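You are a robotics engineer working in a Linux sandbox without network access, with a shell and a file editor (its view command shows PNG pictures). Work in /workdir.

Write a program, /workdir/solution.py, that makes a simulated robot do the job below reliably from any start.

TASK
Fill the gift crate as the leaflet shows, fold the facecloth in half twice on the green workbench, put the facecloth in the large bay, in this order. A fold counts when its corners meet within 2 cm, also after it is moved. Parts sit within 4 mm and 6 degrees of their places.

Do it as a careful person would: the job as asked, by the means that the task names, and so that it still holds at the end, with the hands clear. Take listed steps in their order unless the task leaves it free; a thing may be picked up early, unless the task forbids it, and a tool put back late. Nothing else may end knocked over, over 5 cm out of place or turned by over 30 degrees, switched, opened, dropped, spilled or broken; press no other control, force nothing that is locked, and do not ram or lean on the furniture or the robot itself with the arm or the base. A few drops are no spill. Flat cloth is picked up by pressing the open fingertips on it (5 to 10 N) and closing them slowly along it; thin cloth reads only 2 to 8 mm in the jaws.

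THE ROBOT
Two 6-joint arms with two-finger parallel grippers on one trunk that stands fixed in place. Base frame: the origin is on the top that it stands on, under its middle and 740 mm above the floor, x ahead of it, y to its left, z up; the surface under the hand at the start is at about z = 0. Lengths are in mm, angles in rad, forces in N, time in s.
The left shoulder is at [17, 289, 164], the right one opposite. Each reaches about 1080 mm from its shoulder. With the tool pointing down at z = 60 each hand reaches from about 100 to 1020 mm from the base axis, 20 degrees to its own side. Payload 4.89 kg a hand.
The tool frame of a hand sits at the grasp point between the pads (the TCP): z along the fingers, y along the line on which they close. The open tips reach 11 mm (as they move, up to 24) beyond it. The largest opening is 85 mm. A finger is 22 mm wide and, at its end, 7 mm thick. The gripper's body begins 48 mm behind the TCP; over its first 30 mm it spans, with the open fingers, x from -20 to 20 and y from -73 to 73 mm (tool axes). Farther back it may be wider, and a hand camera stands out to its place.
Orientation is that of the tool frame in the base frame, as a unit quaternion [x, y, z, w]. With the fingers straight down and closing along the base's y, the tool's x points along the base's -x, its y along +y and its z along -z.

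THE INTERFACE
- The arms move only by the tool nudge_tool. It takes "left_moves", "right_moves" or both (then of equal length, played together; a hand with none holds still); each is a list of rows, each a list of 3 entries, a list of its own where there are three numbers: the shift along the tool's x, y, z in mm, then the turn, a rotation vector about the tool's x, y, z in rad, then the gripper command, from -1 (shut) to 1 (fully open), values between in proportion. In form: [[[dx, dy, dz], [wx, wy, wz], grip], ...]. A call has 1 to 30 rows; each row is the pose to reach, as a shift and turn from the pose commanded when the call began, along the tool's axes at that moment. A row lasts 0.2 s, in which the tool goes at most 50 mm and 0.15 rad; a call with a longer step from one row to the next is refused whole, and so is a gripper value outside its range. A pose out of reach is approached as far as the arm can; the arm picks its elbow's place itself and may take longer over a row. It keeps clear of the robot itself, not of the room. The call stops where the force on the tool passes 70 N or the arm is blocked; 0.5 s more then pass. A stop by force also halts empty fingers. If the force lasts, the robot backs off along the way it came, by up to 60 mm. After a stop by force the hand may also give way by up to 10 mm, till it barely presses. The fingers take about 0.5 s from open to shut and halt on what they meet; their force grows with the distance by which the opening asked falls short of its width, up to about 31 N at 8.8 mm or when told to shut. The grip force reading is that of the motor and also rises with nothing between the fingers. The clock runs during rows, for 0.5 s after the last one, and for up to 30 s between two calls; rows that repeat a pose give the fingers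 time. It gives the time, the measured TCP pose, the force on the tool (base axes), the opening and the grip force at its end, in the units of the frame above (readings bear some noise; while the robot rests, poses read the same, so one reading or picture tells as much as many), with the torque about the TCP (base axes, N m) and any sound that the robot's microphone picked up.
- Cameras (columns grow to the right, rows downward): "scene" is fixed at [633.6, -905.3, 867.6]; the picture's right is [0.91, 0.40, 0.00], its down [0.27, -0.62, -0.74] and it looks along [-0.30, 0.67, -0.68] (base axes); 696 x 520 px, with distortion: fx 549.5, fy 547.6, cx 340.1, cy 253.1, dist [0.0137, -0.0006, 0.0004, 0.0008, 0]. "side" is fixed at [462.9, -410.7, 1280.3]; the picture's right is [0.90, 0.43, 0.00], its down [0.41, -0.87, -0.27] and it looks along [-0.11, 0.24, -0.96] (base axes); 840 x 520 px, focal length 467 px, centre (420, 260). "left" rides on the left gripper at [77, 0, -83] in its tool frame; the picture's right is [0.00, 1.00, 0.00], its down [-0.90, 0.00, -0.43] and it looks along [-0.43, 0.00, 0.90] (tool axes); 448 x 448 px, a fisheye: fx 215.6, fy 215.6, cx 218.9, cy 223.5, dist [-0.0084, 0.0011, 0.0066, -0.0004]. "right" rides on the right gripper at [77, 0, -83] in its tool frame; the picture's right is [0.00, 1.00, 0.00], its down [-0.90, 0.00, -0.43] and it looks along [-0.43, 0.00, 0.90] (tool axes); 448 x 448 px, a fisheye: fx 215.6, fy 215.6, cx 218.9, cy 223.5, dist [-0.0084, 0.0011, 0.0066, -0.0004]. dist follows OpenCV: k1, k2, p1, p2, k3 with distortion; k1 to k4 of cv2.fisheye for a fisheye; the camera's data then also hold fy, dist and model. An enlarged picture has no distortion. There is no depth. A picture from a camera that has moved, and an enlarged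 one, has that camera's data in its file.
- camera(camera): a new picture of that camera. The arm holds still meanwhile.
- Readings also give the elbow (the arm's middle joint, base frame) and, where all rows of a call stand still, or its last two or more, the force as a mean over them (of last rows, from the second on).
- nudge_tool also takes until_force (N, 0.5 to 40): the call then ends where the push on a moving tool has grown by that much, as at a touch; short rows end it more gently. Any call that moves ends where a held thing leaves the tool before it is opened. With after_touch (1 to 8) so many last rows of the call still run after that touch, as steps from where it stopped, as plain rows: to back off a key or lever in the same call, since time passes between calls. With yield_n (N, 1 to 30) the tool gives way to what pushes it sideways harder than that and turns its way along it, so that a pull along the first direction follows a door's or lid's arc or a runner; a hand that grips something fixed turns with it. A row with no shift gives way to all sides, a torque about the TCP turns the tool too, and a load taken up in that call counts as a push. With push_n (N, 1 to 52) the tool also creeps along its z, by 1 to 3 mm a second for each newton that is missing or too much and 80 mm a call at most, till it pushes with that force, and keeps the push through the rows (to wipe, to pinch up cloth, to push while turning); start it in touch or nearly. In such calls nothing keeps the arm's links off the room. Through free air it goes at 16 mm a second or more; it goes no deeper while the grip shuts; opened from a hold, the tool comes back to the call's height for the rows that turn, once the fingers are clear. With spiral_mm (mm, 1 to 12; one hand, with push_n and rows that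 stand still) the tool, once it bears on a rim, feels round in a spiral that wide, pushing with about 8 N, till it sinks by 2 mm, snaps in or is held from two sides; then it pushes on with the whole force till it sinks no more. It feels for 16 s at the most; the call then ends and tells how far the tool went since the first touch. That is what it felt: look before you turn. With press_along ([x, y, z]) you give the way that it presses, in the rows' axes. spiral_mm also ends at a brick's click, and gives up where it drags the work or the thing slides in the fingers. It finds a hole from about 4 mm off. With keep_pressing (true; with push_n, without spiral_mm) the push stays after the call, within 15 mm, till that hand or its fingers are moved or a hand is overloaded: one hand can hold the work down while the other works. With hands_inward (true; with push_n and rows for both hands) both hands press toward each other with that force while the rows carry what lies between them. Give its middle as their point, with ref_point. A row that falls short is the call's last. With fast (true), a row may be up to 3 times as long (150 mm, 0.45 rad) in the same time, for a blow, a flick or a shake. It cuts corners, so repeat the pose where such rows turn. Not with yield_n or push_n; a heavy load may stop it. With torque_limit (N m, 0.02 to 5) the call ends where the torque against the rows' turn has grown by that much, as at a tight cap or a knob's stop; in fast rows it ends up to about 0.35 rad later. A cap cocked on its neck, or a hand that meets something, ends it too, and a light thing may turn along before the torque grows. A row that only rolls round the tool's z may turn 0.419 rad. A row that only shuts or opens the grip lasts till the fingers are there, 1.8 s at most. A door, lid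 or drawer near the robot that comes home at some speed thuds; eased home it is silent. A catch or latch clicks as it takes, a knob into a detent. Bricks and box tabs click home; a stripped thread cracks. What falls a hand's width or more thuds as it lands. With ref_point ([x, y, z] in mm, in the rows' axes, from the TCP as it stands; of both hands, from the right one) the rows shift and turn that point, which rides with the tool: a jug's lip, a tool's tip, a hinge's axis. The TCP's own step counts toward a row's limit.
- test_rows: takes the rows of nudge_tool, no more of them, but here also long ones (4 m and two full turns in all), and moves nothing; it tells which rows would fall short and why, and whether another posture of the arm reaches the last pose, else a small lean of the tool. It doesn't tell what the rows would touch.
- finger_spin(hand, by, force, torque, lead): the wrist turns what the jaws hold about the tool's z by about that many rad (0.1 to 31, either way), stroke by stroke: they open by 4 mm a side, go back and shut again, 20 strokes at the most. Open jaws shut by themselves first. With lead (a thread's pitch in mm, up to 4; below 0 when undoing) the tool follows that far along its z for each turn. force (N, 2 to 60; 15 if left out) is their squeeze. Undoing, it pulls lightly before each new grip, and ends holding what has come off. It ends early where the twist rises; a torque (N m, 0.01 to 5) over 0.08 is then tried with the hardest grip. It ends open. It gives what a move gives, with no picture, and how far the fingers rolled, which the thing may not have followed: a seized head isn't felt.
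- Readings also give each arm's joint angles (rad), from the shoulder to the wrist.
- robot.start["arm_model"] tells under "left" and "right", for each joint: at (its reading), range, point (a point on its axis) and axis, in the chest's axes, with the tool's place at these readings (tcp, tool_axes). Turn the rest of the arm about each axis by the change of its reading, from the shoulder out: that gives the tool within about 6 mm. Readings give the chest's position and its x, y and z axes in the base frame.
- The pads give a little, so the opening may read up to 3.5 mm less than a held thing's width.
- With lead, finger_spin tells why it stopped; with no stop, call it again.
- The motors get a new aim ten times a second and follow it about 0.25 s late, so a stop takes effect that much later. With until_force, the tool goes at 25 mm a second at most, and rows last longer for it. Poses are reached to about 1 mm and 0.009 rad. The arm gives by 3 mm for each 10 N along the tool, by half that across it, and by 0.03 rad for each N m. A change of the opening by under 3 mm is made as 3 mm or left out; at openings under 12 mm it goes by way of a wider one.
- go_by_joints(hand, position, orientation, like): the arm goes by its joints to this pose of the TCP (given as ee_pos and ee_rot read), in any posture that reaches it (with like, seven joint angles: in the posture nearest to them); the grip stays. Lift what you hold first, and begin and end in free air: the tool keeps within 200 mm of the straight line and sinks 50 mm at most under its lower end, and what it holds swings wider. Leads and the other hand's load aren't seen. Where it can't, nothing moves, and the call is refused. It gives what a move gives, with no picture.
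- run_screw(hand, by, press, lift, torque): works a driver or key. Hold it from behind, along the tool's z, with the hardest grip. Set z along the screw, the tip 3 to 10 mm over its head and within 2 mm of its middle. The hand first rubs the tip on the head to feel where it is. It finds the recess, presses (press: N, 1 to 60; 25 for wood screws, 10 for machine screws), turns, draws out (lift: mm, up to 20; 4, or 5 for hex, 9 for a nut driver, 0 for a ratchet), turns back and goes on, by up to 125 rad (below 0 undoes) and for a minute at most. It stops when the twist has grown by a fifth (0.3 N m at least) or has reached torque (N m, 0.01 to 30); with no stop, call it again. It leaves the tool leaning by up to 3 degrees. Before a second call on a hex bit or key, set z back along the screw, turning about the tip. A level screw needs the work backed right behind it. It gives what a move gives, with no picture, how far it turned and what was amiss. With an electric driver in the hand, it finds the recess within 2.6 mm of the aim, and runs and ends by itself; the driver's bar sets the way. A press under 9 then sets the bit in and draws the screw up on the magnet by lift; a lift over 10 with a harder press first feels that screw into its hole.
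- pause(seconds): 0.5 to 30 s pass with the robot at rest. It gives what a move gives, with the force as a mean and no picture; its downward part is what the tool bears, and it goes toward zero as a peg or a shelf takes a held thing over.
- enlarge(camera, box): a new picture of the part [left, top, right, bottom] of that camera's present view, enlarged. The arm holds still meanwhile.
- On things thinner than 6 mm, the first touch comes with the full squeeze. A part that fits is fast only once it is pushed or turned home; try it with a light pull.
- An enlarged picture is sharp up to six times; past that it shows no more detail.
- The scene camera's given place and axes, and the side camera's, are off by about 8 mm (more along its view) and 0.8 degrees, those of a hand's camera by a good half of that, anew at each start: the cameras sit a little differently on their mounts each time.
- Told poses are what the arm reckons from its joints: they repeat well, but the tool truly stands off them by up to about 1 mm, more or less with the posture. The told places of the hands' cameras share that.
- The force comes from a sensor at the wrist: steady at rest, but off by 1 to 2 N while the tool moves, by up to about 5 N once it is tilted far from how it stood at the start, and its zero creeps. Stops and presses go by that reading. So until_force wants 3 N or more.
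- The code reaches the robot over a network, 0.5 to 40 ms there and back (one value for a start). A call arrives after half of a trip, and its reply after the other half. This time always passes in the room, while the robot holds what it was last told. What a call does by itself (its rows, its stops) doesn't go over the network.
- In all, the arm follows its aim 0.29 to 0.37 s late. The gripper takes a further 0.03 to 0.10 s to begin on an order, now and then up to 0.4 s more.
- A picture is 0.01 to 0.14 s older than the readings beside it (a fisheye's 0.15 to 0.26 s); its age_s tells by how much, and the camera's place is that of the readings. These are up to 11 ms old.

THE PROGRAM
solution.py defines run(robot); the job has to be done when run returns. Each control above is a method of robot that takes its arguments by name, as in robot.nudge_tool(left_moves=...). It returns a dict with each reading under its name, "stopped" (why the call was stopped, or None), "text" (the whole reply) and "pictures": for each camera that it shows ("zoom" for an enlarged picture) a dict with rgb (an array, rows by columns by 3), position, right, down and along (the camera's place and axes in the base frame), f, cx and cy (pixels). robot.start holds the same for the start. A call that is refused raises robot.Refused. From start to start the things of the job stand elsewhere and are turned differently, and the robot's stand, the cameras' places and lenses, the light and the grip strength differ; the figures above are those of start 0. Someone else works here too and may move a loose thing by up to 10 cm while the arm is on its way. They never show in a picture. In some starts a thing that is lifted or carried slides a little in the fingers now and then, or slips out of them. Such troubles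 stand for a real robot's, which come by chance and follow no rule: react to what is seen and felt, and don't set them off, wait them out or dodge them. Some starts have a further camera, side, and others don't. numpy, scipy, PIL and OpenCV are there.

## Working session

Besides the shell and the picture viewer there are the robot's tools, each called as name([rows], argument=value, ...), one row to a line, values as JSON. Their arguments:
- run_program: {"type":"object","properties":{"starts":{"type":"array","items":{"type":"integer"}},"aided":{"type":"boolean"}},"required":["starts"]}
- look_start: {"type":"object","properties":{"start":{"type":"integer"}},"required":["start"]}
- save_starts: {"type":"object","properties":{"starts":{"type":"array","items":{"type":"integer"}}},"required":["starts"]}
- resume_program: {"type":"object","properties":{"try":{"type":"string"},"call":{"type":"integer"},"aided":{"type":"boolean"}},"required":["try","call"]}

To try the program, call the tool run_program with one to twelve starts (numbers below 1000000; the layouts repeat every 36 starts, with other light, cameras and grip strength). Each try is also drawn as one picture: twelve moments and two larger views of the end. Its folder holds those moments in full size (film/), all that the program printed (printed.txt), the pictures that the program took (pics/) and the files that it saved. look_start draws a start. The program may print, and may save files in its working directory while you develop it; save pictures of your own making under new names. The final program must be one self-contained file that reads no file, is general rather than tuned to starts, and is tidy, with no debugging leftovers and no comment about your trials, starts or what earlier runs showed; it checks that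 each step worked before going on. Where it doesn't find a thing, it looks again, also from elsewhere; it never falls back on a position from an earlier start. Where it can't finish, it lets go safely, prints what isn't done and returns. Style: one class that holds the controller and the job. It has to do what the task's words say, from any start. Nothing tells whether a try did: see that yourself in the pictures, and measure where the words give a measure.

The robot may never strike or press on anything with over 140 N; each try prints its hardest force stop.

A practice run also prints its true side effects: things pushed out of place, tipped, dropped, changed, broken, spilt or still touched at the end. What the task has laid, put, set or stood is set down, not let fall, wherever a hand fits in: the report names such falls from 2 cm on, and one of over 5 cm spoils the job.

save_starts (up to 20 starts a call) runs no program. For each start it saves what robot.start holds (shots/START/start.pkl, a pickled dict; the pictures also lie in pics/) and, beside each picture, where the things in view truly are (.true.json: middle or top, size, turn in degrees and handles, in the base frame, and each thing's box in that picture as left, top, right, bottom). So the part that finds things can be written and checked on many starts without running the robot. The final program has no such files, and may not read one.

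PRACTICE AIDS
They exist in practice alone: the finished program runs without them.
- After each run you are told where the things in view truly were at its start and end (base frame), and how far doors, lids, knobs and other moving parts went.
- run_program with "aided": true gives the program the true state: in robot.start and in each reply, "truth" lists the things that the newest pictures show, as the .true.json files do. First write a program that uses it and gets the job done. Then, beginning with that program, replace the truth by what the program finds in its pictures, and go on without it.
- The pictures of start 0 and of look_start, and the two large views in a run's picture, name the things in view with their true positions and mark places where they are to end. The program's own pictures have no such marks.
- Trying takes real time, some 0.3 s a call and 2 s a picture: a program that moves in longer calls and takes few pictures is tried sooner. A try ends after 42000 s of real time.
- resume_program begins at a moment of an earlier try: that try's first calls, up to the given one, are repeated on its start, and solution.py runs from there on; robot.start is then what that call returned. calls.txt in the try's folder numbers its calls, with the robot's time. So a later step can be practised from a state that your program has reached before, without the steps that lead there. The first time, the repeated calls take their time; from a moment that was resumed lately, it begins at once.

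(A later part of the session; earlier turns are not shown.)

```bash
cd /workdir; sed -n 1,330p parts/35_parts.py
```

```text
    # ------------------------------------------------------------------ taking parts

    def grips(self, thing):
        """The ways to hold a part: place and axes of the tool in the part's frame, its width there, a merit."""
        kind, (x, y, z), ways = thing["kind"], np.eye(3), []
        if kind in DIVIDERS:
            length, thickness, height = DIVIDERS[kind]
            for sign in (1.0, -1.0):
                for along in (0.0, 50.0, -50.0, 92.0, -92.0) if kind == "long" else (0.0,):
                    ways.append((along * x + sign * (height - 22.0) * z, -sign * z, y, 2 * thickness, -abs(along) / 4))
                if kind == "long":
                    ways += [(along * x + sign * (thickness + 0.4) * y, -sign * y, x, 11.0, -15.0) for along in (75.0, -75.0)]
                else:
                    for depth, swing in ((14.0, 0.0), (17.0, 0.3), (17.0, -0.3), (15.0, 0.55), (15.0, -0.55)):
                        way = -sign * self.turn(swing * y) @ z
                        ways.append((sign * (height - depth / 2) * z + depth / 2 * way, way, y, 2 * thickness, -8.0))
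                    ways.append((sign * (length - 20.0) * x, -sign * x, y, 2 * thickness, -15.0))
            down, lowest = -thing["axes"][2], self.corners(thing)[:, 2].min()
            for across, beside, half, merit in ((x, z, length, -40.0 if abs(down @ z) > 0.95 else -15.0), (z, x, height, -32.0)) if kind == "short" else ():
                way = self.unit(down - across * (down @ across) + 1e-6 * y)
                for aside, off in itertools.product((0.0, 11.0, -11.0, 18.0, -18.0), (0.0, 8.0, -8.0) if abs(down @ beside) > 0.7 else (0.0,)):
                    depth = np.clip(self.placed(thing, aside * beside)[2] - lowest - 0.7, 0.0, 8.0)
                    ways.append((aside * beside + off * np.cross(across, way) + depth * way, way, across, 2 * half,
                                 merit - abs(aside) / 4 - abs(off) / 2))
        else:
            radius, _, neck, cap_radius, height = BOTTLES[kind]
            for angle in np.arange(0.0, np.pi, np.pi / 8):
                across, tips = self.heading(angle), (height / 2 - min(height - neck - 0.5, 17.0)) * z
                ways += [(tips, -self.turn(swing * across) @ z, across, 2 * cap_radius, -20.0 * abs(swing)) for swing in (0.0, 0.4, -0.4)]
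                ways += [((16.0 - height / 2) * z, self.turn(swing * across) @ z, across, 2 * radius, -15.0) for swing in (0.7, -0.7)]
            down = self.unit(-thing["axes"][2] * [1.0, 1.0, 0.0] + [1e-6, 0.0, 0.0])
            for foot, swing in itertools.product((0.25, 0.15, 0.4), (0.0, 0.3, -0.3)):
                way = self.turn(swing * z) @ down
                ways.append(((foot - 0.5) * height * z + 8.0 * way, way, np.cross(z, way), 2 * radius,
                             -15.0 - 20.0 * abs(foot - 0.25) - 10.0 * abs(swing)))
        return [{"place": tips - self.tip_reach(width) * way, "axes": np.c_[np.cross(sign * across, way), sign * across, way],
                 "width": width, "merit": merit} for tips, way, across, width, merit in ways for sign in (1.0, -1.0)]

    def grip_pose(self, hand, thing, grip):
        return self.pose_of(hand, self.placed(thing, grip["place"]), thing["axes"] @ grip["axes"])

    def backed(self, pose, distance):
        return self.shifted(pose, -distance * self.axes(pose)[:, 2])

    def alike(self, pose, other):
        """Whether the fingers stand at the same places in two poses."""
        return np.abs(np.r_[pose[:3] - other[:3], 40.0 * (pose[3:5] - other[3:5]), 25.0 * self.wrap(pose[5] - other[5], 0.0, np.pi)]).max() < 8.0

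    def lies_low(self, thing):
        return thing["kind"] in DIVIDERS and self.corners(thing)[:, 2].max() < 30.0

    def plan_pick(self, name, shift=0.0, without=None):
        """The best hand, grip and opening for a loose part, and how much room they leave; also were it shifted, or another part gone."""
        thing, best = dict(self.things[name], place=self.things[name]["place"] + shift), {"room": -1000.0, "merit": -np.inf}
        ignore = (name, without, "board") if thing["kind"] in DIVIDERS and abs(thing["axes"][2, 2]) > 0.95 else (name, without)
        for hand, grip in itertools.product(HANDS[::-1], self.grips(thing)):
            pose = self.grip_pose(hand, thing, grip)
            ease = (grip["merit"] - 10.0 * np.linalg.norm(pose[3:5]) - 1.5 * abs(self.twist(hand, pose))
                    - np.linalg.norm(pose[:3] - self.base(hand)) / 50.0
                    - 8.0 * sum(self.alike(pose, other) for other in self.tried))
            if np.linalg.norm(pose[3:5]) > 0.75 or ease + 43.0 < best["merit"]:
                continue
            for spare in (16.0, 10.0, 6.0) if self.lies_low(thing) else (24.0, 12.0):
                room = min(self.clearance(hand, self.backed(pose, back), grip["width"] + spare, ignore, taking=True) for back in (0.0, 40.0, 85.0))
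                merit = ease + 3.0 * min(room, 8.0) + 0.3 * min(room, 30.0) + 0.4 * spare
                if merit > best["merit"]:
                    best = dict(grip, hand=hand, pose=pose, gap=grip["width"] + spare, room=room, merit=merit)
                if room > 8.0 or room < -100.0:
                    break
        return best

    def in_small_bays(self, name):
        crate = self.things["crate"]
        x, y, _ = ((self.corners(self.things[name]) - crate["place"]) @ crate["axes"]).T
        return x.min() < STEPS[0][1] + 8.0 and x.max() > 3.0 - CRATE_HALF[0] and y.min() < CRATE_HALF[1] - 3.0 and y.max() > 3.0 - CRATE_HALF[1]

    def pick(self, kind):
        """Take a loose part of this kind, but first of all any that has dropped into the small bays. Gives the hand that holds it."""
        if kind in self.missing():
            self.survey(dropped=True)
        names = list(filter(self.in_small_bays, self.loose())) or self.loose(kind)
        if not names:
            raise RuntimeError(f"the {NAMES[kind]} was not found")
        name = max(names, key=lambda name: self.plan_pick(name)["merit"])
        self.make_room_to_pick([name])
        views = []
        for turn in range(6 if self.tried or self.plan_pick(name)["room"] < -2.0 else 0):
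            views = self.inspect(name)
            if not (self.clear_round(name) or self.drag(name, anyhow=turn == 0) or self.dig_out(name)):
                break
            views = []
        if self.plan_pick(name)["room"] < -2.0:
            raise RuntimeError(f"there is no room to take the {NAMES[self.things[name]['kind']]}")
        return self.lift(name, views)

    def dig_out(self, name):
        """Take the last placed part out again if there is no room for one that has dropped into the small bays. False if there is no need."""
        if not (self.seated and self.in_small_bays(name) and self.plan_pick(name)["room"] < -2.0):
            return False
        step = self.seated.pop()
        del self.obstacles[step]
        self.note_loose(self.goal(step))
        last = self.loose()[-1]
        if self.plan_pick(last)["room"] < -2.0:
            raise RuntimeError(f"the {NAMES[step[0]]} cannot be taken out again")
        self.set_down(self.lift(last), aside=True)
        return True

    def clear_round(self, name):
        """Set aside the neighbour that leaves no room to take a part. False if there is none."""
        room = self.plan_pick(name)["room"]
        for other in sorted(self.loose(), key=lambda other: cdist(self.obstacles[other][::5], self.obstacles[name][::5]).min())[1:4]:
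            if room < -2.0 and self.plan_pick(name, without=other)["room"] > room + 2.0 and self.plan_pick(other)["room"] > -2.0:
                self.set_down(self.lift(other, self.inspect(other)), aside=True)
                return True
        return False

    def shifts(self, name):
        """Level shifts of a part, those that end farthest from all things first; with each, whether it leads into nothing."""
        corners = self.corners(self.things[name])
        sides = ConvexHull(corners[:, :2]).equations
        points = np.concatenate([cloud for other, cloud in self.obstacles.items() if other != name])
        points = points[(np.linalg.norm(points - corners.mean(axis=0), axis=1) < 220.0) & (points[:, 2] > corners[:, 2].min() - 1.0)]

        def apart(shift):
            return ((points - shift)[:, :2] @ sides[:, :2].T + sides[:, 2]).max(axis=1)

        shifts = [far * self.things["crate"]["axes"] @ self.heading(angle) for far in (18.0, 36.0) for angle in np.arange(8) * np.pi / 4]
        least = min(apart(0.0).min(initial=1.0), 1.0) - 1.5
        return [(shift, all(np.all(apart(share * shift) > least) for share in (0.25, 0.5, 0.75, 1.0)))
                for shift in sorted(shifts, key=lambda shift: np.exp(-apart(shift) / 12.0).sum()) if self.bench_room(corners + shift) > 10.0]

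    def drag(self, name, anyhow):
        """Press the shut fingertips on a lying or leaning part and draw it to where it is easier to take. False if that isn't done.

        With anyhow, a part that can't be taken is drawn towards the most open side even if it can hardly move.
        """
        thing, plan, shifts = self.things[name], self.plan_pick(name), self.shifts(name)
        if abs(thing["axes"][2, 2]) > 0.98 or (plan["room"] > 4.0 and not any(self.alike(plan["pose"], pose) for pose in self.tried)):
            return False
        merits = [(self.plan_pick(name, shift)["merit"], shift) for shift in [shift for shift, free in shifts if free][:4]]
        merit, shift = max(merits, key=lambda entry: entry[0], default=(-np.inf, None))
        if not merit > plan["merit"] + 6.0:
            if not (anyhow and shifts and plan["room"] < -2.0):
                return False
            shift = 14.0 * self.unit(shifts[0][0])
        corners = self.corners(thing)
        middle = corners[corners[:, 2] > corners[:, 2].max() - 6.0].mean(axis=0)
        middle[2] = corners[:, 2].max() + self.tip_reach(0.0)
        presses = [(hand, self.unwound(hand, self.at(middle + ahead * self.unit(shift), None, self.bearing(shift) + yaw)))
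                   for hand in HANDS for ahead in (0.0, 7.0) for yaw in np.arange(8) * np.pi / 4]

        def room(press):
            return min(self.clearance(press[0], self.shifted(press[1], way), 0.0, (name,)) for way in (0.0 * UP, shift, 70.0 * UP))

        hand, pose = max(presses, key=lambda press: min(room(press), 8.0) - abs(self.twist(*press)) - np.linalg.norm(press[1][:3] - self.base(press[0])) / 100.0)
        if room((hand, pose)) < 0.0:
            return False
        self.travel(hand, self.shifted(pose, UP * 90.0), gap=0.0)
        self.go(hand, self.shifted(pose, UP * 35.0), step=20.0)
        self.move(hand, self.shifted(pose, -UP * 15.0), step=3.0, until_force=4.0)
        pose = self.pose(hand)
        self.move(hand, *[pose] * 6, self.shifted(pose, shift), step=3.0, push_n=4.0)
        self.note(name, dict(thing, place=thing["place"] + shift / (2.0 if thing["kind"] in BOTTLES else 1.0)))
        self.go(hand, self.shifted(self.pose(hand), UP * 110.0), step=20.0)
        return True

    def lift(self, name, views=()):
        """Look closely at a loose part, if these views have not just done so, take it and lift it. Gives the hand that holds it."""
        plan, thing = self.plan_pick(name), self.things[name]
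        hand, pose, kind = plan["hand"], plan["pose"], thing["kind"]
        self.tried.append(pose)
        eyes = [np.r_[thing["place"][:2], (310.0 if kind == "long" else 250.0) + rise] for rise in (0.0, 60.0)]

        def check(views, reach):
            seen = self.settled(thing, views, reach)
            if self.fit(seen, views[-1:], 4.0, SLACK_NEAR)["support"] < 0.45 and self.agreement(seen, views[-1:]) < 0.5:
                raise RuntimeError(f"the {NAMES[kind]} is no longer where it was seen")
            self.note(name, seen)
            return seen

        if not views:
            views = [self.mask(view, name) for view in self.look_from(hand, eyes, self.corners(thing), 35.0, pose[5] + np.array([0.0, 1.57, -1.57]))]
            thing = check(views, 12.0) if views else thing
        self.travel(hand, self.backed(self.grip_pose(hand, thing, plan), 85.0), gap=plan["gap"])
        thing = check([*views, self.mask(self.look(hand, self.corners(thing), 30.0), name)], 8.0)
        self.take(hand, thing, plan, self.grip_pose(hand, thing, plan))
        self.note(name, None)
        self.go(hand, self.shifted(self.pose(hand), UP * 25.0), step=8.0)
        self.go(hand, self.shifted(self.pose(hand), UP * 85.0), step=25.0)
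        self.check_hold(hand)
        return hand

    def take(self, hand, thing, grip, pose):
        """Close in on a thing and shut the fingers on it."""
        self.go(hand, self.backed(pose, 40.0 if self.lies_low(thing) else 34.0), step=25.0)
        if self.lies_low(thing):
            self.move(hand, self.backed(pose, -8.0), step=2.5, until_force=4.0)
            self.back_off(hand, 0.5)
            missed = self.pose(hand)[2] > pose[2] + 9.0
        else:
            missed = not self.move(hand, pose, step=5.0, until_force=5.0) and np.linalg.norm(self.pose(hand)[:3] - pose[:3]) > 5.0
        if missed:
            raise RuntimeError(f"the fingers met something on their way to the {NAMES[thing['kind']]}")
        self.set_gap(hand, max(grip["width"] - 4.0, 0.0), rows=3)
        self.set_gap(hand, 0.0)
        if not grip["width"] - 4.5 < self.opening(hand) < grip["width"] + 3.0 or self.opening(hand) < 1.0:
            self.set_gap(hand, grip["gap"])
            raise RuntimeError(f"the fingers did not get the {NAMES[thing['kind']]}")
        place, axes = self.tool(hand)
        squared = self.turn(np.cross(axes.T @ thing["axes"] @ grip["axes"][:, 1], [0.0, 1.0, 0.0])) @ axes.T @ thing["axes"]
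        pinch = (self.placed(thing, grip["place"]) - place) @ axes * [1.0, 0.0, 1.0]
        self.held[hand] = dict(self.thing(thing["kind"], pinch - squared @ grip["place"], squared), width=self.opening(hand))

    def back_off(self, hand, distance):
        """From a touch, back along the tool till it presses no more, and that much farther."""
        pressing = max(-np.dot(self.now[hand + "_force"], self.tool(hand)[1][:, 2]), 0.0)
        self.move(hand, self.backed(self.pose(hand), distance + min(0.03 * pressing, 1.0)))

    def check_hold(self, hand):
        held = self.held[hand]
        if self.opening(hand) < max(held["width"] - 8.0, min(0.4 * held["width"], 1.2)):
            self.held[hand] = None
            raise RuntimeError(f"the {NAMES[held['kind']]} slipped out of the fingers")

    def carried(self, hand, pose=None):
        """The held thing in the base frame, with the tool where it is or at a pose."""
        place, axes = self.tool(hand) if pose is None else (pose[:3], self.axes(pose))
        held = self.held[hand]
        return dict(held, place=place + axes @ held["place"], axes=axes @ held["axes"])

    def note_carried(self, hand, thing):
        place, axes = self.tool(hand)
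        self.held[hand].update(place=(thing["place"] - place) @ axes, axes=axes.T @ thing["axes"])

    def holding_pose(self, hand, place, axes):
        """The pose of the tool that brings its held thing to this place and these axes."""
        tool_axes = axes @ self.held[hand]["axes"].T
        return self.pose_of(hand, place - tool_axes @ self.held[hand]["place"], tool_axes)

    def let_go(self, hand, spare=14.0, back=70.0):
        self.gap[hand] = max(self.opening(hand) - 2.0, 0.0)
        self.set_gap(hand, min(self.opening(hand) + spare, FULL_GAP), rows=3)
        self.held[hand] = None
        self.go(hand, self.backed(self.pose(hand), back), step=18.0)

    def set_down(self, hand, aside=False):
        """Put the held part down on a free place beside the crate or in the large bay, which is preferred for setting it aside."""
        self.check_hold(hand)
        pose, crate = self.pose(hand), self.things["crate"]
        thing = self.squared(self.carried(hand, self.at(pose, None, pose[5])))
        rest = UP * (thing["place"][2] - self.corners(thing)[:, 2].min() + BOARD_TOP)
        places = [(crate["place"] + [x, y, 0.0], 0.0) for x in np.arange(-120.0, 121.0, 40.0) for y in np.arange(-420.0, -219.0, 40.0)]
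        if thing["kind"] != "long":
            places += [(self.placed(crate, [x, y, 0.0]), 15.0 if aside else -15.0) for x in (10.0, 50.0) for y in (-65.0, 0.0, 65.0)]
        best, gap = (-np.inf, None), self.opening(hand) + 14.0
        for (place, merit), turn in itertools.product(places, (0.0, 0.8, -0.8, 1.6)):
            low = self.holding_pose(hand, place + rest, self.turn(UP * turn) @ thing["axes"])
            room = min(self.clearance(hand, low, gap), self.bench_room(place) - 80.0)
            merit += min(room, 35.0) - np.abs((low - pose) * [1, 1, 0, 0, 0, 150]).sum() / 100.0
            if room > 2.0 and merit > best[0]:
                best = (merit, low)
        if best[1] is None:
            raise RuntimeError(f"there is no free place for the {NAMES[thing['kind']]}")
        low = best[1]
        self.travel(hand, self.shifted(low, UP * 110.0))
        self.check_hold(hand)
        self.move(hand, self.shifted(low, UP * 15.0), step=5.0, until_force=6.0)
        self.move(hand, self.shifted(low, -UP * (BOARD_TOP + 8.0)), step=3.0, until_force=4.0)
        thing = self.carried(hand)
        if self.pose(hand)[2] > low[2] + 16.0:
            self.obstacles["felt"] = self.corners(thing)
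            raise RuntimeError(f"something is under the {NAMES[thing['kind']]}")
        self.let_go(hand)
        self.note_loose(thing)

    # ------------------------------------------------------------------ turning a part upright

    def plan_hand_over(self, giver):
        """Poses of both hands at which the other one can take the held part by its top."""
        taker, held, best = self.other(giver), self.held[giver], {"merit": -np.inf}
        across = held["axes"].T[:, 1]
        grips = [grip for grip in self.grips(held) if grip["merit"] == 0.0 and abs(grip["axes"][:, 2] @ across) < 0.7]
        if held["kind"] in BOTTLES:
            grips = sorted(grips, key=lambda grip: -abs(grip["axes"][:, 1] @ across))[:2]
        crate = self.things["crate"]["place"]
        leans = [(0.0, 0.0)] + [self.lean_to(self.heading(way), angle) for angle in (0.5, 0.8, 1.2, 1.57) for way in np.arange(8) * np.pi / 4]
        for z, x, grip, lean, yaw in itertools.product((200.0, 300.0), (40.0, -40.0), grips, leans, np.arange(8) * np.pi / 4):
            taking = self.unwound(taker, self.at(crate + [x, -40.0, z], None, yaw, lean))
            axes = self.axes(taking) @ grip["axes"].T
            giving = self.holding_pose(giver, taking[:3] - axes @ grip["place"], axes)
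            ease = -z / 12.0 - sum(8.0 * (pose[3:5] @ pose[3:5]) + 2.0 * abs(self.twist(hand, pose))
                                   for hand, pose in ((giver, giving), (taker, taking)))
            if ease + 40.0 < best["merit"]:
                continue
            room = min(self.clearance(giver, giving), self.clearance(taker, taking), self.clearance(taker, self.backed(taking, 90.0)))
            if room > 15.0:
                room = min(room, self.arms_apart({giver: giving, taker: taking}, 40.0, fingers=False))
                if room > 5.0 and min(room, 40.0) + ease > best["merit"]:
                    best = dict(grip, merit=min(room, 40.0) + ease, giving=giving, gap=grip["width"] + 30.0)
        return best

    def hand_over(self, giver):
        """Pass a part that was taken lying to the other hand, which takes it by its top."""
        taker, plan = self.other(giver), self.plan_hand_over(giver)
        if "giving" not in plan:
            self.set_down(giver, aside=True)
            raise RuntimeError("the other hand cannot get at the part as it was held")
        self.park(taker)
        self.travel(giver, plan["giving"])
        self.check_hold(giver)
        self.travel(taker, self.backed(self.grip_pose(taker, self.carried(giver), plan), 110.0), gap=plan["gap"])
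        self.fit_carried(giver, [self.look(hand, self.corners(self.carried(giver)), 25.0) for hand in HANDS])
        thing = self.carried(giver)
        self.take(taker, thing, plan, self.grip_pose(taker, thing, plan))
        self.let_go(giver, 20.0, 90.0)
        self.check_hold(taker)
        self.park(giver)
        return taker

    # ------------------------------------------------------------------ seating parts

    def seating_pose(self, hand, step, way, lift=0.0):
        """The pose that holds the part at its place, or so much above it, in one of its alike ways round."""
        goal, held = self.goal(step, lift), self.held[hand]
        if step[0] in BOTTLES:
            across = self.bearing(held["axes"][1])
            axes = goal["axes"] @ self.turn(UP * ((0.0, np.pi, 0.5, np.pi - 0.5)[way] - across))
        else:
```

```bash
cd /workdir; sed -n 330,625p parts/35_parts.py; cat parts/90_job.py
```

```text
        else:
            axes = goal["axes"] @ np.diag([(1, 1, 1), (-1, -1, 1), (1, -1, -1), (-1, 1, -1)][way])
        return self.holding_pose(hand, goal["place"], axes)

    def plan_seating(self, hand, step):
        """The best way round for the held part; None if this hold allows none."""
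        best = (-np.inf, None)
        for way in range(4):
            pose = self.seating_pose(hand, step, way)
            room = min(self.clearance(hand, self.shifted(pose, UP * lift), self.opening(hand) + 12.0, load=False) for lift in (0.0, 60.0, 120.0))
            merit = min(room, 6.0) - 2.0 * abs(self.twist(hand, pose)) - 3.0 * (way > 1)
            if room > 0.5 and np.linalg.norm(pose[3:5]) < 0.8 and merit > best[0]:
                best = (merit, way)
        return best[1]

    def post_watcher(self, hand, step, way):
        """Bring the other hand to where its camera sees the crate and the part over it from the side."""
        watcher, place = self.other(hand), self.goal(step, 30.0)["place"]
        side = 1.0 if watcher == "left" else -1.0
        angles = (2.3, 0.9, 0.65) if step[0] == "long" else (0.9, 1.15, 0.65, 1.45)
        eyes = [place + far * self.heading(side * angle) + UP * height for far, height in ((290.0, 220.0), (290.0, 290.0), (220.0, 300.0)) for angle in angles]
        beside = [self.seating_pose(hand, step, way, lift) for lift in (0.0, 70.0, 150.0)]
        pose = self.vantage(watcher, eyes, np.r_[self.rim(), [place + UP * 60.0] * 6], beside=beside)
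        if pose is None:
            raise RuntimeError("there is no place to watch the crate from")
        if np.abs((self.pose(watcher) - pose) * [1, 1, 1, 100, 100, 100]).max() > 5.0:
            self.travel(watcher, pose, gap=FULL_GAP)

    def aligned_views(self, hand, points):
        """Close views of both hands on these points, the other hand's made to agree with this one's on the crate."""
        lookers = (hand, self.other(hand))
        wide = [self.look(looker, self.rim(), 15.0) for looker in lookers]
        crates = [self.fit(self.things["crate"], [view], 10.0, SLACK_COARSE) for view in wide]
        if min(crate["support"] for crate in crates) < 0.5:
            crates[1] = self.find_crate(wide[1:])
            crates[0] = self.fit(crates[1], wide[:1], 10.0, SLACK_COARSE)
            if min(crate["support"] for crate in crates) < 0.4:
                self.go(hand, self.shifted(self.pose(hand), UP * 100.0))
                self.park(hand)
                self.find_crate_again(self.other(hand))
                raise RuntimeError("the crate is no longer where it was seen")
        self.note("crate", crates[0])
        views = [self.look(looker, points, 12.0 + np.ptp(points, axis=0).max() / 14) for looker in lookers]
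        swing = crates[0]["axes"] @ crates[1]["axes"].T
        shift = crates[0]["place"] - swing @ crates[1]["place"]
        views[1].update(place=shift + swing @ views[1]["place"], axes=swing @ views[1]["axes"],
                        tool=(shift + swing @ views[1]["tool"][0], swing @ views[1]["tool"][1]))
        return views

    def fit_carried(self, hand, views):
        """Find the held part in views. Between the pads it can only slide and swing."""
        thing, (place, axes) = self.carried(hand), self.tool(hand)
        slack = (8.0, 3.0, 8.0, 0.001, 0.2, 0.01 if thing["kind"] == "long" else 0.001)

        def merit(fit):
            return fit["support"] - min(np.abs(self.corners(fit) - self.corners(thing)).max() / 200.0, 0.25)

        fits = [self.fit(thing, views, 6.0, slack, frame=axes)]
        if fits[0]["support"] < 0.7:
            for sag, swing in itertools.product((0.0, 9.0), (0.0, 0.15, -0.15, 0.35, -0.35)):
                swung = self.turn(swing * axes[:, 1])
                guess = dict(thing, place=place + swung @ (thing["place"] - place) - sag * UP, axes=swung @ thing["axes"])
                fits.append(self.fit(guess, views, 12.0, slack, frame=axes))
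        best = max(fits, key=merit)
        best = max((self.fit(guess, views, 3.0, slack, frame=axes) for guess in (best, self.slid(best, views))), key=merit)
        if merit(best) > 0.27:
            self.note_carried(hand, best)
        return merit(best) > 0.27

    def measure_carried(self, hand):
        """See how the held part stands to the crate."""
        self.check_hold(hand)
        if not self.fit_carried(hand, self.aligned_views(hand, self.corners(self.carried(hand)))):
            raise RuntimeError(f"the {NAMES[self.held[hand]['kind']]} cannot be made out in the fingers")

    def seat(self, hand, step, way):
        """Line the held part up over its place, lower it to the crate's floor and let go."""
        kind, low = step[0], CRATE_RIM - CRATE_FLOOR + 4.0
        hover = self.seating_pose(hand, step, way, 100.0 if kind in BOTTLES else 62.0)
        # The way leads over the large bay, not over the parts that are in their places.
        beside = self.shifted(hover, 100.0 * self.things["crate"]["axes"][:, 0])
        if kind != "long" and np.linalg.norm((self.pose(hand) - hover)[:2]) > 60.0 and self.clearance(hand, beside, self.gap[hand]) > 20.0:
            self.travel(hand, beside)
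            self.check_hold(hand)
        self.travel(hand, hover)
        self.check_hold(hand)
        self.post_watcher(hand, step, way)
        self.measure_carried(hand)
        for attempt in range(4):
            for _ in range(3):
                goal = self.seating_pose(hand, step, way, low)
                self.go(hand, self.at(goal, max(goal[2] + 3.0, self.pose(hand)[2] - 5.0), goal[5], goal[3:5]), goal, step=15.0)
                if kind in BOTTLES and not attempt:
                    break
                self.go_exactly(hand, goal)
                self.measure_carried(hand)
                goal = self.seating_pose(hand, step, way, low)
                if np.abs(self.corners(self.carried(hand, goal)) - self.corners(self.carried(hand))).max() < 2.0:
                    break
            self.go_exactly(hand, goal)
            self.check_hold(hand)
            if self.lower(hand, step, way):
                break
            self.withdraw(hand, step, way)
        else:
            raise RuntimeError(f"the {NAMES[kind]} does not go into its place")
        self.let_go(hand, 12.0, 100.0)

    def lower(self, hand, step, way):
        """Lower the part, a divider feeling for its slots; True if it comes to the crate's floor."""
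        floor, across = self.seating_pose(hand, step, way)[2], self.tool(hand)[1][:, 1]
        unloaded = across @ self.now[hand + "_torque"]

        def sink(level, force, step):
            pose = self.pose(hand)
            return self.move(hand, self.at(pose, level, pose[5], pose[3:5]), step=step, until_force=force)

        for radius in (1.5, 1.5, 2.0, 2.0, 2.5, None) if step[0] in DIVIDERS else ():
            free = sink(floor + SLOT_TOP - CRATE_FLOOR - 4.5, 3.5, 1.2)
            if free and abs(across @ self.now[hand + "_torque"] - unloaded) < 0.12:
                break
            if radius is None:
                return False
            self.rub(hand, radius, 0.0 if free else 1.2, radius / 100.0 * (step[0] == "long"))
        sink(floor - 5.0, 6.0, 2.5)
        return self.pose(hand)[2] < floor + (8.0 if step[0] == "long" else 4.0)

    def rub(self, hand, radius, press, swing):
        """Press lightly and go round, then to and fro about the vertical: what finds its slot drops in and stays."""
        pose = self.shifted(self.pose(hand), -press * UP)
        path = [self.shifted(pose, radius * min(1.0, angle / 4.0 + 0.2) * self.heading(angle)) for angle in np.linspace(0.0, 10.0, 16)]
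        path += [pose + [0.0, 0.0, 0.0, 0.0, 0.0, swing * np.sin(angle)] for angle in np.linspace(0.0, 2 * np.pi, 11 if swing else 1)]
        self.move(hand, *path, pose)

    def withdraw(self, hand, step, way):
        """Set a part level that has not gone home, so that it does not jam, and lift it out."""
        self.measure_carried(hand)
        levels = np.sort(self.corners(self.carried(hand))[:, 2])
        lift = levels[3] - CRATE_FLOOR if step[0] in DIVIDERS else 0.0
        level, pose = self.seating_pose(hand, step, way, lift), self.pose(hand)
        lean = pose[3:5] + np.clip(level[3:5] - pose[3:5], -0.25, 0.25)
        self.move(hand, self.at(pose, max(level[2], pose[2]), pose[5], lean), step=4.0, until_force=20.0)
        pose = self.pose(hand)
        self.go(hand, self.at(pose, self.seating_pose(hand, step, way, CRATE_RIM + 5.0)[2], pose[5], pose[3:5]), step=8.0)
        self.measure_carried(hand)

    def in_place(self, hand, step):
        """Whether a part that has been let go is seen at its place."""
        goal = dict(self.goal(step), **{"hidden below": CRATE_RIM - 2.0})
        views = self.aligned_views(hand, self.corners(goal))
        goal.update(self.goal(step))
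        thing = self.fit(goal, views, 5.0, SLACK_NEAR)
        top = UP * (goal["place"][2] - CRATE_FLOOR - self.things["crate"]["place"][2])
        return thing["support"] > 0.3 and np.abs(self.placed(thing, top) - self.placed(goal, top)).max() < 3.5

    def next_step(self):
        return STEPS[len(self.seated)]

    def bring(self, afresh):
        """Get the next part into a hand that can hold it over its place; afresh, what is held is first set down. Gives that hand and its way round."""
        for hand in [hand for hand in HANDS if self.held[hand] and (afresh or self.held[hand]["kind"] != self.next_step()[0])]:
            self.set_down(hand, aside=True)
        hand = next((hand for hand in HANDS if self.held[hand]), None) or self.pick(self.next_step()[0])
        step = self.next_step()
        if self.held[hand]["kind"] != step[0]:
            raise RuntimeError(f"the {NAMES[self.held[hand]['kind']]} was in the way")
        if self.plan_seating(hand, step) is None:
            hand = self.hand_over(hand)
        way = self.plan_seating(hand, step)
        if way is None:
            raise RuntimeError(f"the {NAMES[step[0]]} cannot be held over its place")
        return hand, way

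    def fill(self):
        """Get the next part into its place; wherever it drops on the way, it is taken up again."""
        self.tried = []
        for attempt in range(14):
            try:
                hand, way = self.bring(afresh=attempt % 3 == 2)
                step = self.next_step()
                self.seat(hand, step, way)
                if not self.in_place(hand, step):
                    raise RuntimeError(f"the {NAMES[step[0]]} is not seen in its place")
                self.seated.append(step)
                self.note("crate", self.things["crate"])
                return
            except RuntimeError as trouble:
                self.recover(trouble)
        raise RuntimeError(f"the {NAMES[self.next_step()[0]]} is not in its place")

    def recover(self, trouble):
        """After a step that went wrong: see what the hands still hold, and lift them clear."""
        print("Trying again:", trouble)
        for hand in HANDS:
            try:
                if self.held[hand]:
                    self.check_hold(hand)
            except RuntimeError:
                pass
            pose = self.pose(hand)
            if pose[2] < 170.0:
                self.move(hand, self.backed(pose, 40.0), self.at(self.backed(pose, 40.0), 200.0, pose[5], pose[3:5]), step=20.0)

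    # ------------------------------------------------------------------ the leaflet

    def make_room(self, poses, hands=HANDS):
        """If the leaflet stands in the way of the arms at these poses, one of the hands slides it to the left."""
        leaflet, cloud = self.things["leaflet"], self.obstacles["leaflet"]
        arms = np.concatenate([self.arm_spheres(hand, pose, 50.0) for hand, pose in poses])
        shifts = sorted(itertools.product((0.0, 25.0, -25.0), np.arange(0.0, 260.0, 20.0), [0.0]), key=lambda shift: 2.0 * abs(shift[0]) + shift[1])
        for shift in (shift for shift in shifts if (cdist(arms[:, :3], cloud + shift) - arms[:, 3:]).min() > (14.0 if any(shift) else 0.0)):
            if not any(shift) or self.slide_leaflet(self.spot(leaflet) + shift, hands):
                return

    def make_room_to_pick(self, names):
        leaflet, rooms = self.things["leaflet"], [self.plan_pick(name)["room"] for name in names]
        self.note("leaflet", None)
        plans = [self.plan_pick(name) for name in names] if min(rooms, default=9.0) < 8.0 else []
        self.note("leaflet", leaflet)
        if any(room < min(plan["room"], 8.0) - 2.0 for room, plan in zip(rooms, plans)):
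            self.make_room([(plan["hand"], self.backed(plan["pose"], back)) for plan in plans if "pose" in plan for back in (0.0, 85.0)])

    def spot(self, thing):
        """Where a standing thing is on the bench and how it is turned."""
        return np.r_[thing["place"][:2], self.bearing(thing["axes"][:, 0])]

    def note_leaflet(self, spot):
        leaflet = self.things["leaflet"]
        self.note("leaflet", dict(leaflet, place=np.r_[spot[:2], leaflet["place"][2]], axes=self.turn(UP * spot[2])))
        return self.things["leaflet"]

    def leaflet_way(self, goal):
        """Spots that lead the leaflet to a goal while its foot keeps off all things and off the board beside the crate; None if there are none."""
        start = self.spot(self.things["leaflet"])
        others = [cloud[cloud[:, 2] < 45.0] for name, cloud in self.obstacles.items() if name != "leaflet"]
        others += [self.rings([(0.0, 76.0)]) + self.base(hand) * [1.0, 1.0, 0.0] for hand in HANDS]
        others = np.concatenate(others + [self.things["crate"]["place"] + np.linspace([-135.0, -150.0, 0.0], [-135.0, -410.0, 0.0], 14)])

        def room(spot):
            local = (others - [*spot[:2], 0.0]) @ self.turn(UP * spot[2])
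            return (np.abs(local[:, :2] - [6.0, 0.0]) - [LEAFLET_FACE[0][0], LEAFLET_HALF]).max(axis=1).min()

        wanted = min(room(start), room(self.leaflet_home), 8.0) - 2.0
        for via in ((start + goal) / 2, np.r_[goal[0], start[1], goal[2]], np.r_[start[0], goal[1], start[2]]):
            if all(room(spot) > wanted for end in (start, goal) for spot in np.linspace(via, end, 4)):
                return [start, via, goal]
        return None

    def slide_plans(self, way, hands):
        """Hands that can lead the leaflet along a way by its top edge, with their poses; the easiest first."""
        (front, foot), (back, top) = LEAFLET_FACE
        down = self.unit([front - back, 0.0, foot - top])
        normal, plans = np.cross(down, [0.0, 1.0, 0.0]), []
        parked = {hand: self.home(hand) for hand in HANDS}
        for hand, y, swing, sign in itertools.product(hands, np.arange(-180.0, 181.0, 45.0), (0.0, 0.5, -0.5), (1.0, -1.0)):
            along = self.turn(swing * normal) @ down
            grip = {"place": np.array([back, y, top]) + 24.0 * (down - along), "axes": np.c_[np.cross(sign * normal, along), sign * normal, along]}
            poses, room = [], np.inf
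            for spot in way[::-1]:
                poses.insert(0, self.grip_pose(hand, self.note_leaflet(spot), grip))
                for pose in (poses[0], self.backed(poses[0], 80.0)):
                    room = min(room, self.clearance(hand, pose, only_arm=True), self.arms_apart({**parked, hand: pose}, 40.0) - 22.0)
            merit = (min(room, 22.0) - abs(y) / 60.0 - 4.0 * abs(swing) - max(abs(self.twist(hand, pose)) for pose in poses)
                     - max(np.linalg.norm(poses[0][:3] - self.base(hand)) - 450.0, 0.0) / 50.0)
            if room > 8.0 and np.ptp(poses, axis=0)[5] < np.pi:
                plans.append((merit, hand, poses))
        return [plan[1:] for plan in sorted(plans, key=lambda plan: -plan[0])]

    def slide_leaflet(self, goal, hands=HANDS):
        """Take the leaflet by its top edge and slide it over the bench to a spot. False if that cannot be done."""
        way = self.leaflet_way(goal)
        for hand, poses in self.slide_plans(way, hands)[:8] if way else ():
            self.park(self.other(hand))
            if self.plan_way(hand, self.backed(poses[0], 80.0), FULL_GAP)[0] < 2.0:
                continue
            self.travel(hand, self.backed(poses[0], 80.0), gap=50.0)
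            self.go(hand, poses[0], step=15.0)
            self.set_gap(hand, 0.0, rows=6)
            self.move(hand, *(self.shifted(pose, UP * 1.5) for pose in poses), poses[-1], step=10.0)
            self.note_leaflet(goal + np.r_[(self.pose(hand) - poses[-1])[:2], 0.0])
            self.set_gap(hand, 40.0, rows=3)
            if not self.move(hand, self.backed(self.pose(hand), 80.0), step=20.0):
                self.move(hand, self.shifted(self.pose(hand), UP * 60.0 + 30.0 * self.unit((poses[0] - poses[-1])[:3])), step=20.0)
            self.measure_leaflet(hand)
            return True
        return False

    def leaflet_is_at(self, spot):
        return np.abs((self.spot(self.things["leaflet"]) - spot) / [22.0, 22.0, 0.15]).max() < 1.0

    def return_leaflet(self):
        for attempt in range(4):
            if self.leaflet_home is None or self.leaflet_is_at(self.leaflet_home):
                return
            if attempt == 3 or not self.slide_leaflet(self.leaflet_home):
                raise RuntimeError("the leaflet is not back at its place")

    # ------------------------------------------------------------------ the job

    def prepare(self):
        """Set the cameras right and learn where everything is."""
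        for hand in HANDS:
            self.balance(self.as_view(self.start["pictures"][hand], hand))
        self.right_arms()
        self.overview(["crate", "leaflet"])
        self.calibrate("left")
        self.measure_leaflet("left")
        if self.leaflet_home is None:
            self.leaflet_home = self.spot(self.things["leaflet"])
        reaches = ([-97.0, 100.0, 60.0], [20.0, 0.0, 190.0], [100.0, -250.0, 30.0], [60.0, -400.0, 30.0])
        self.make_room([("right", self.at(self.things["crate"]["place"] + reach)) for reach in reaches], ["left"])
        self.park("left")
        self.calibrate("right")

    def fill_crate(self):
        self.survey(dropped=bool(self.tried))
        self.note_board()
        self.make_room_to_pick(self.loose())
        for _ in range(2 * len(STEPS)):
            if len(self.seated) == len(STEPS):
                return
            self.fill()
        raise RuntimeError("parts had to be taken out again too often")

    def stow_cloth(self):
        """Fold the cloth and put it into the large bay; if it does not lie neatly there, it is folded anew."""
        self.insist(self.make_room_to_fold)
        for allowed in (21.5, 23.0, 26.0, 40.0):
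            corners = self.fold_cloth()
            try:
                if self.place_cloth(corners, allowed):
                    return
            except RuntimeError as trouble:
                print("Trying again:", trouble)
        raise RuntimeError("the facecloth does not lie folded in the large bay")

    def insist(self, step):
        """Do a step; if it goes wrong, it is begun anew, twice at the most."""
        for _ in range(2):
            try:
                return step()
            except RuntimeError as trouble:
                self.recover(trouble)
        return step()

    def empty_hands(self):
        for hand in HANDS:
            if self.held[hand]:
                self.set_down(hand)
        if self.lane is not None:
            self.let_cloth_go()

    def park_both(self):
        for hand in HANDS:
            self.park(hand)

    def run(self):
        """Do the steps in their order as far as they can be done, tidy up and say what is left."""
        left = ["fill the crate", "fold the facecloth and put it in the large bay"]
        try:
            self.insist(self.prepare)
            self.insist(self.fill_crate)
            left.pop(0)
            self.stow_cloth()
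            left.pop(0)
        except Exception as trouble:
            print("Stopped:", trouble)
        for tidy in (self.empty_hands, self.return_leaflet, self.park_both):
            try:
                self.insist(tidy)
            except Exception as trouble:
                print("While tidying up:", trouble)
        print("Not done: " + "; ".join(left) if left else "The job is done.")
```

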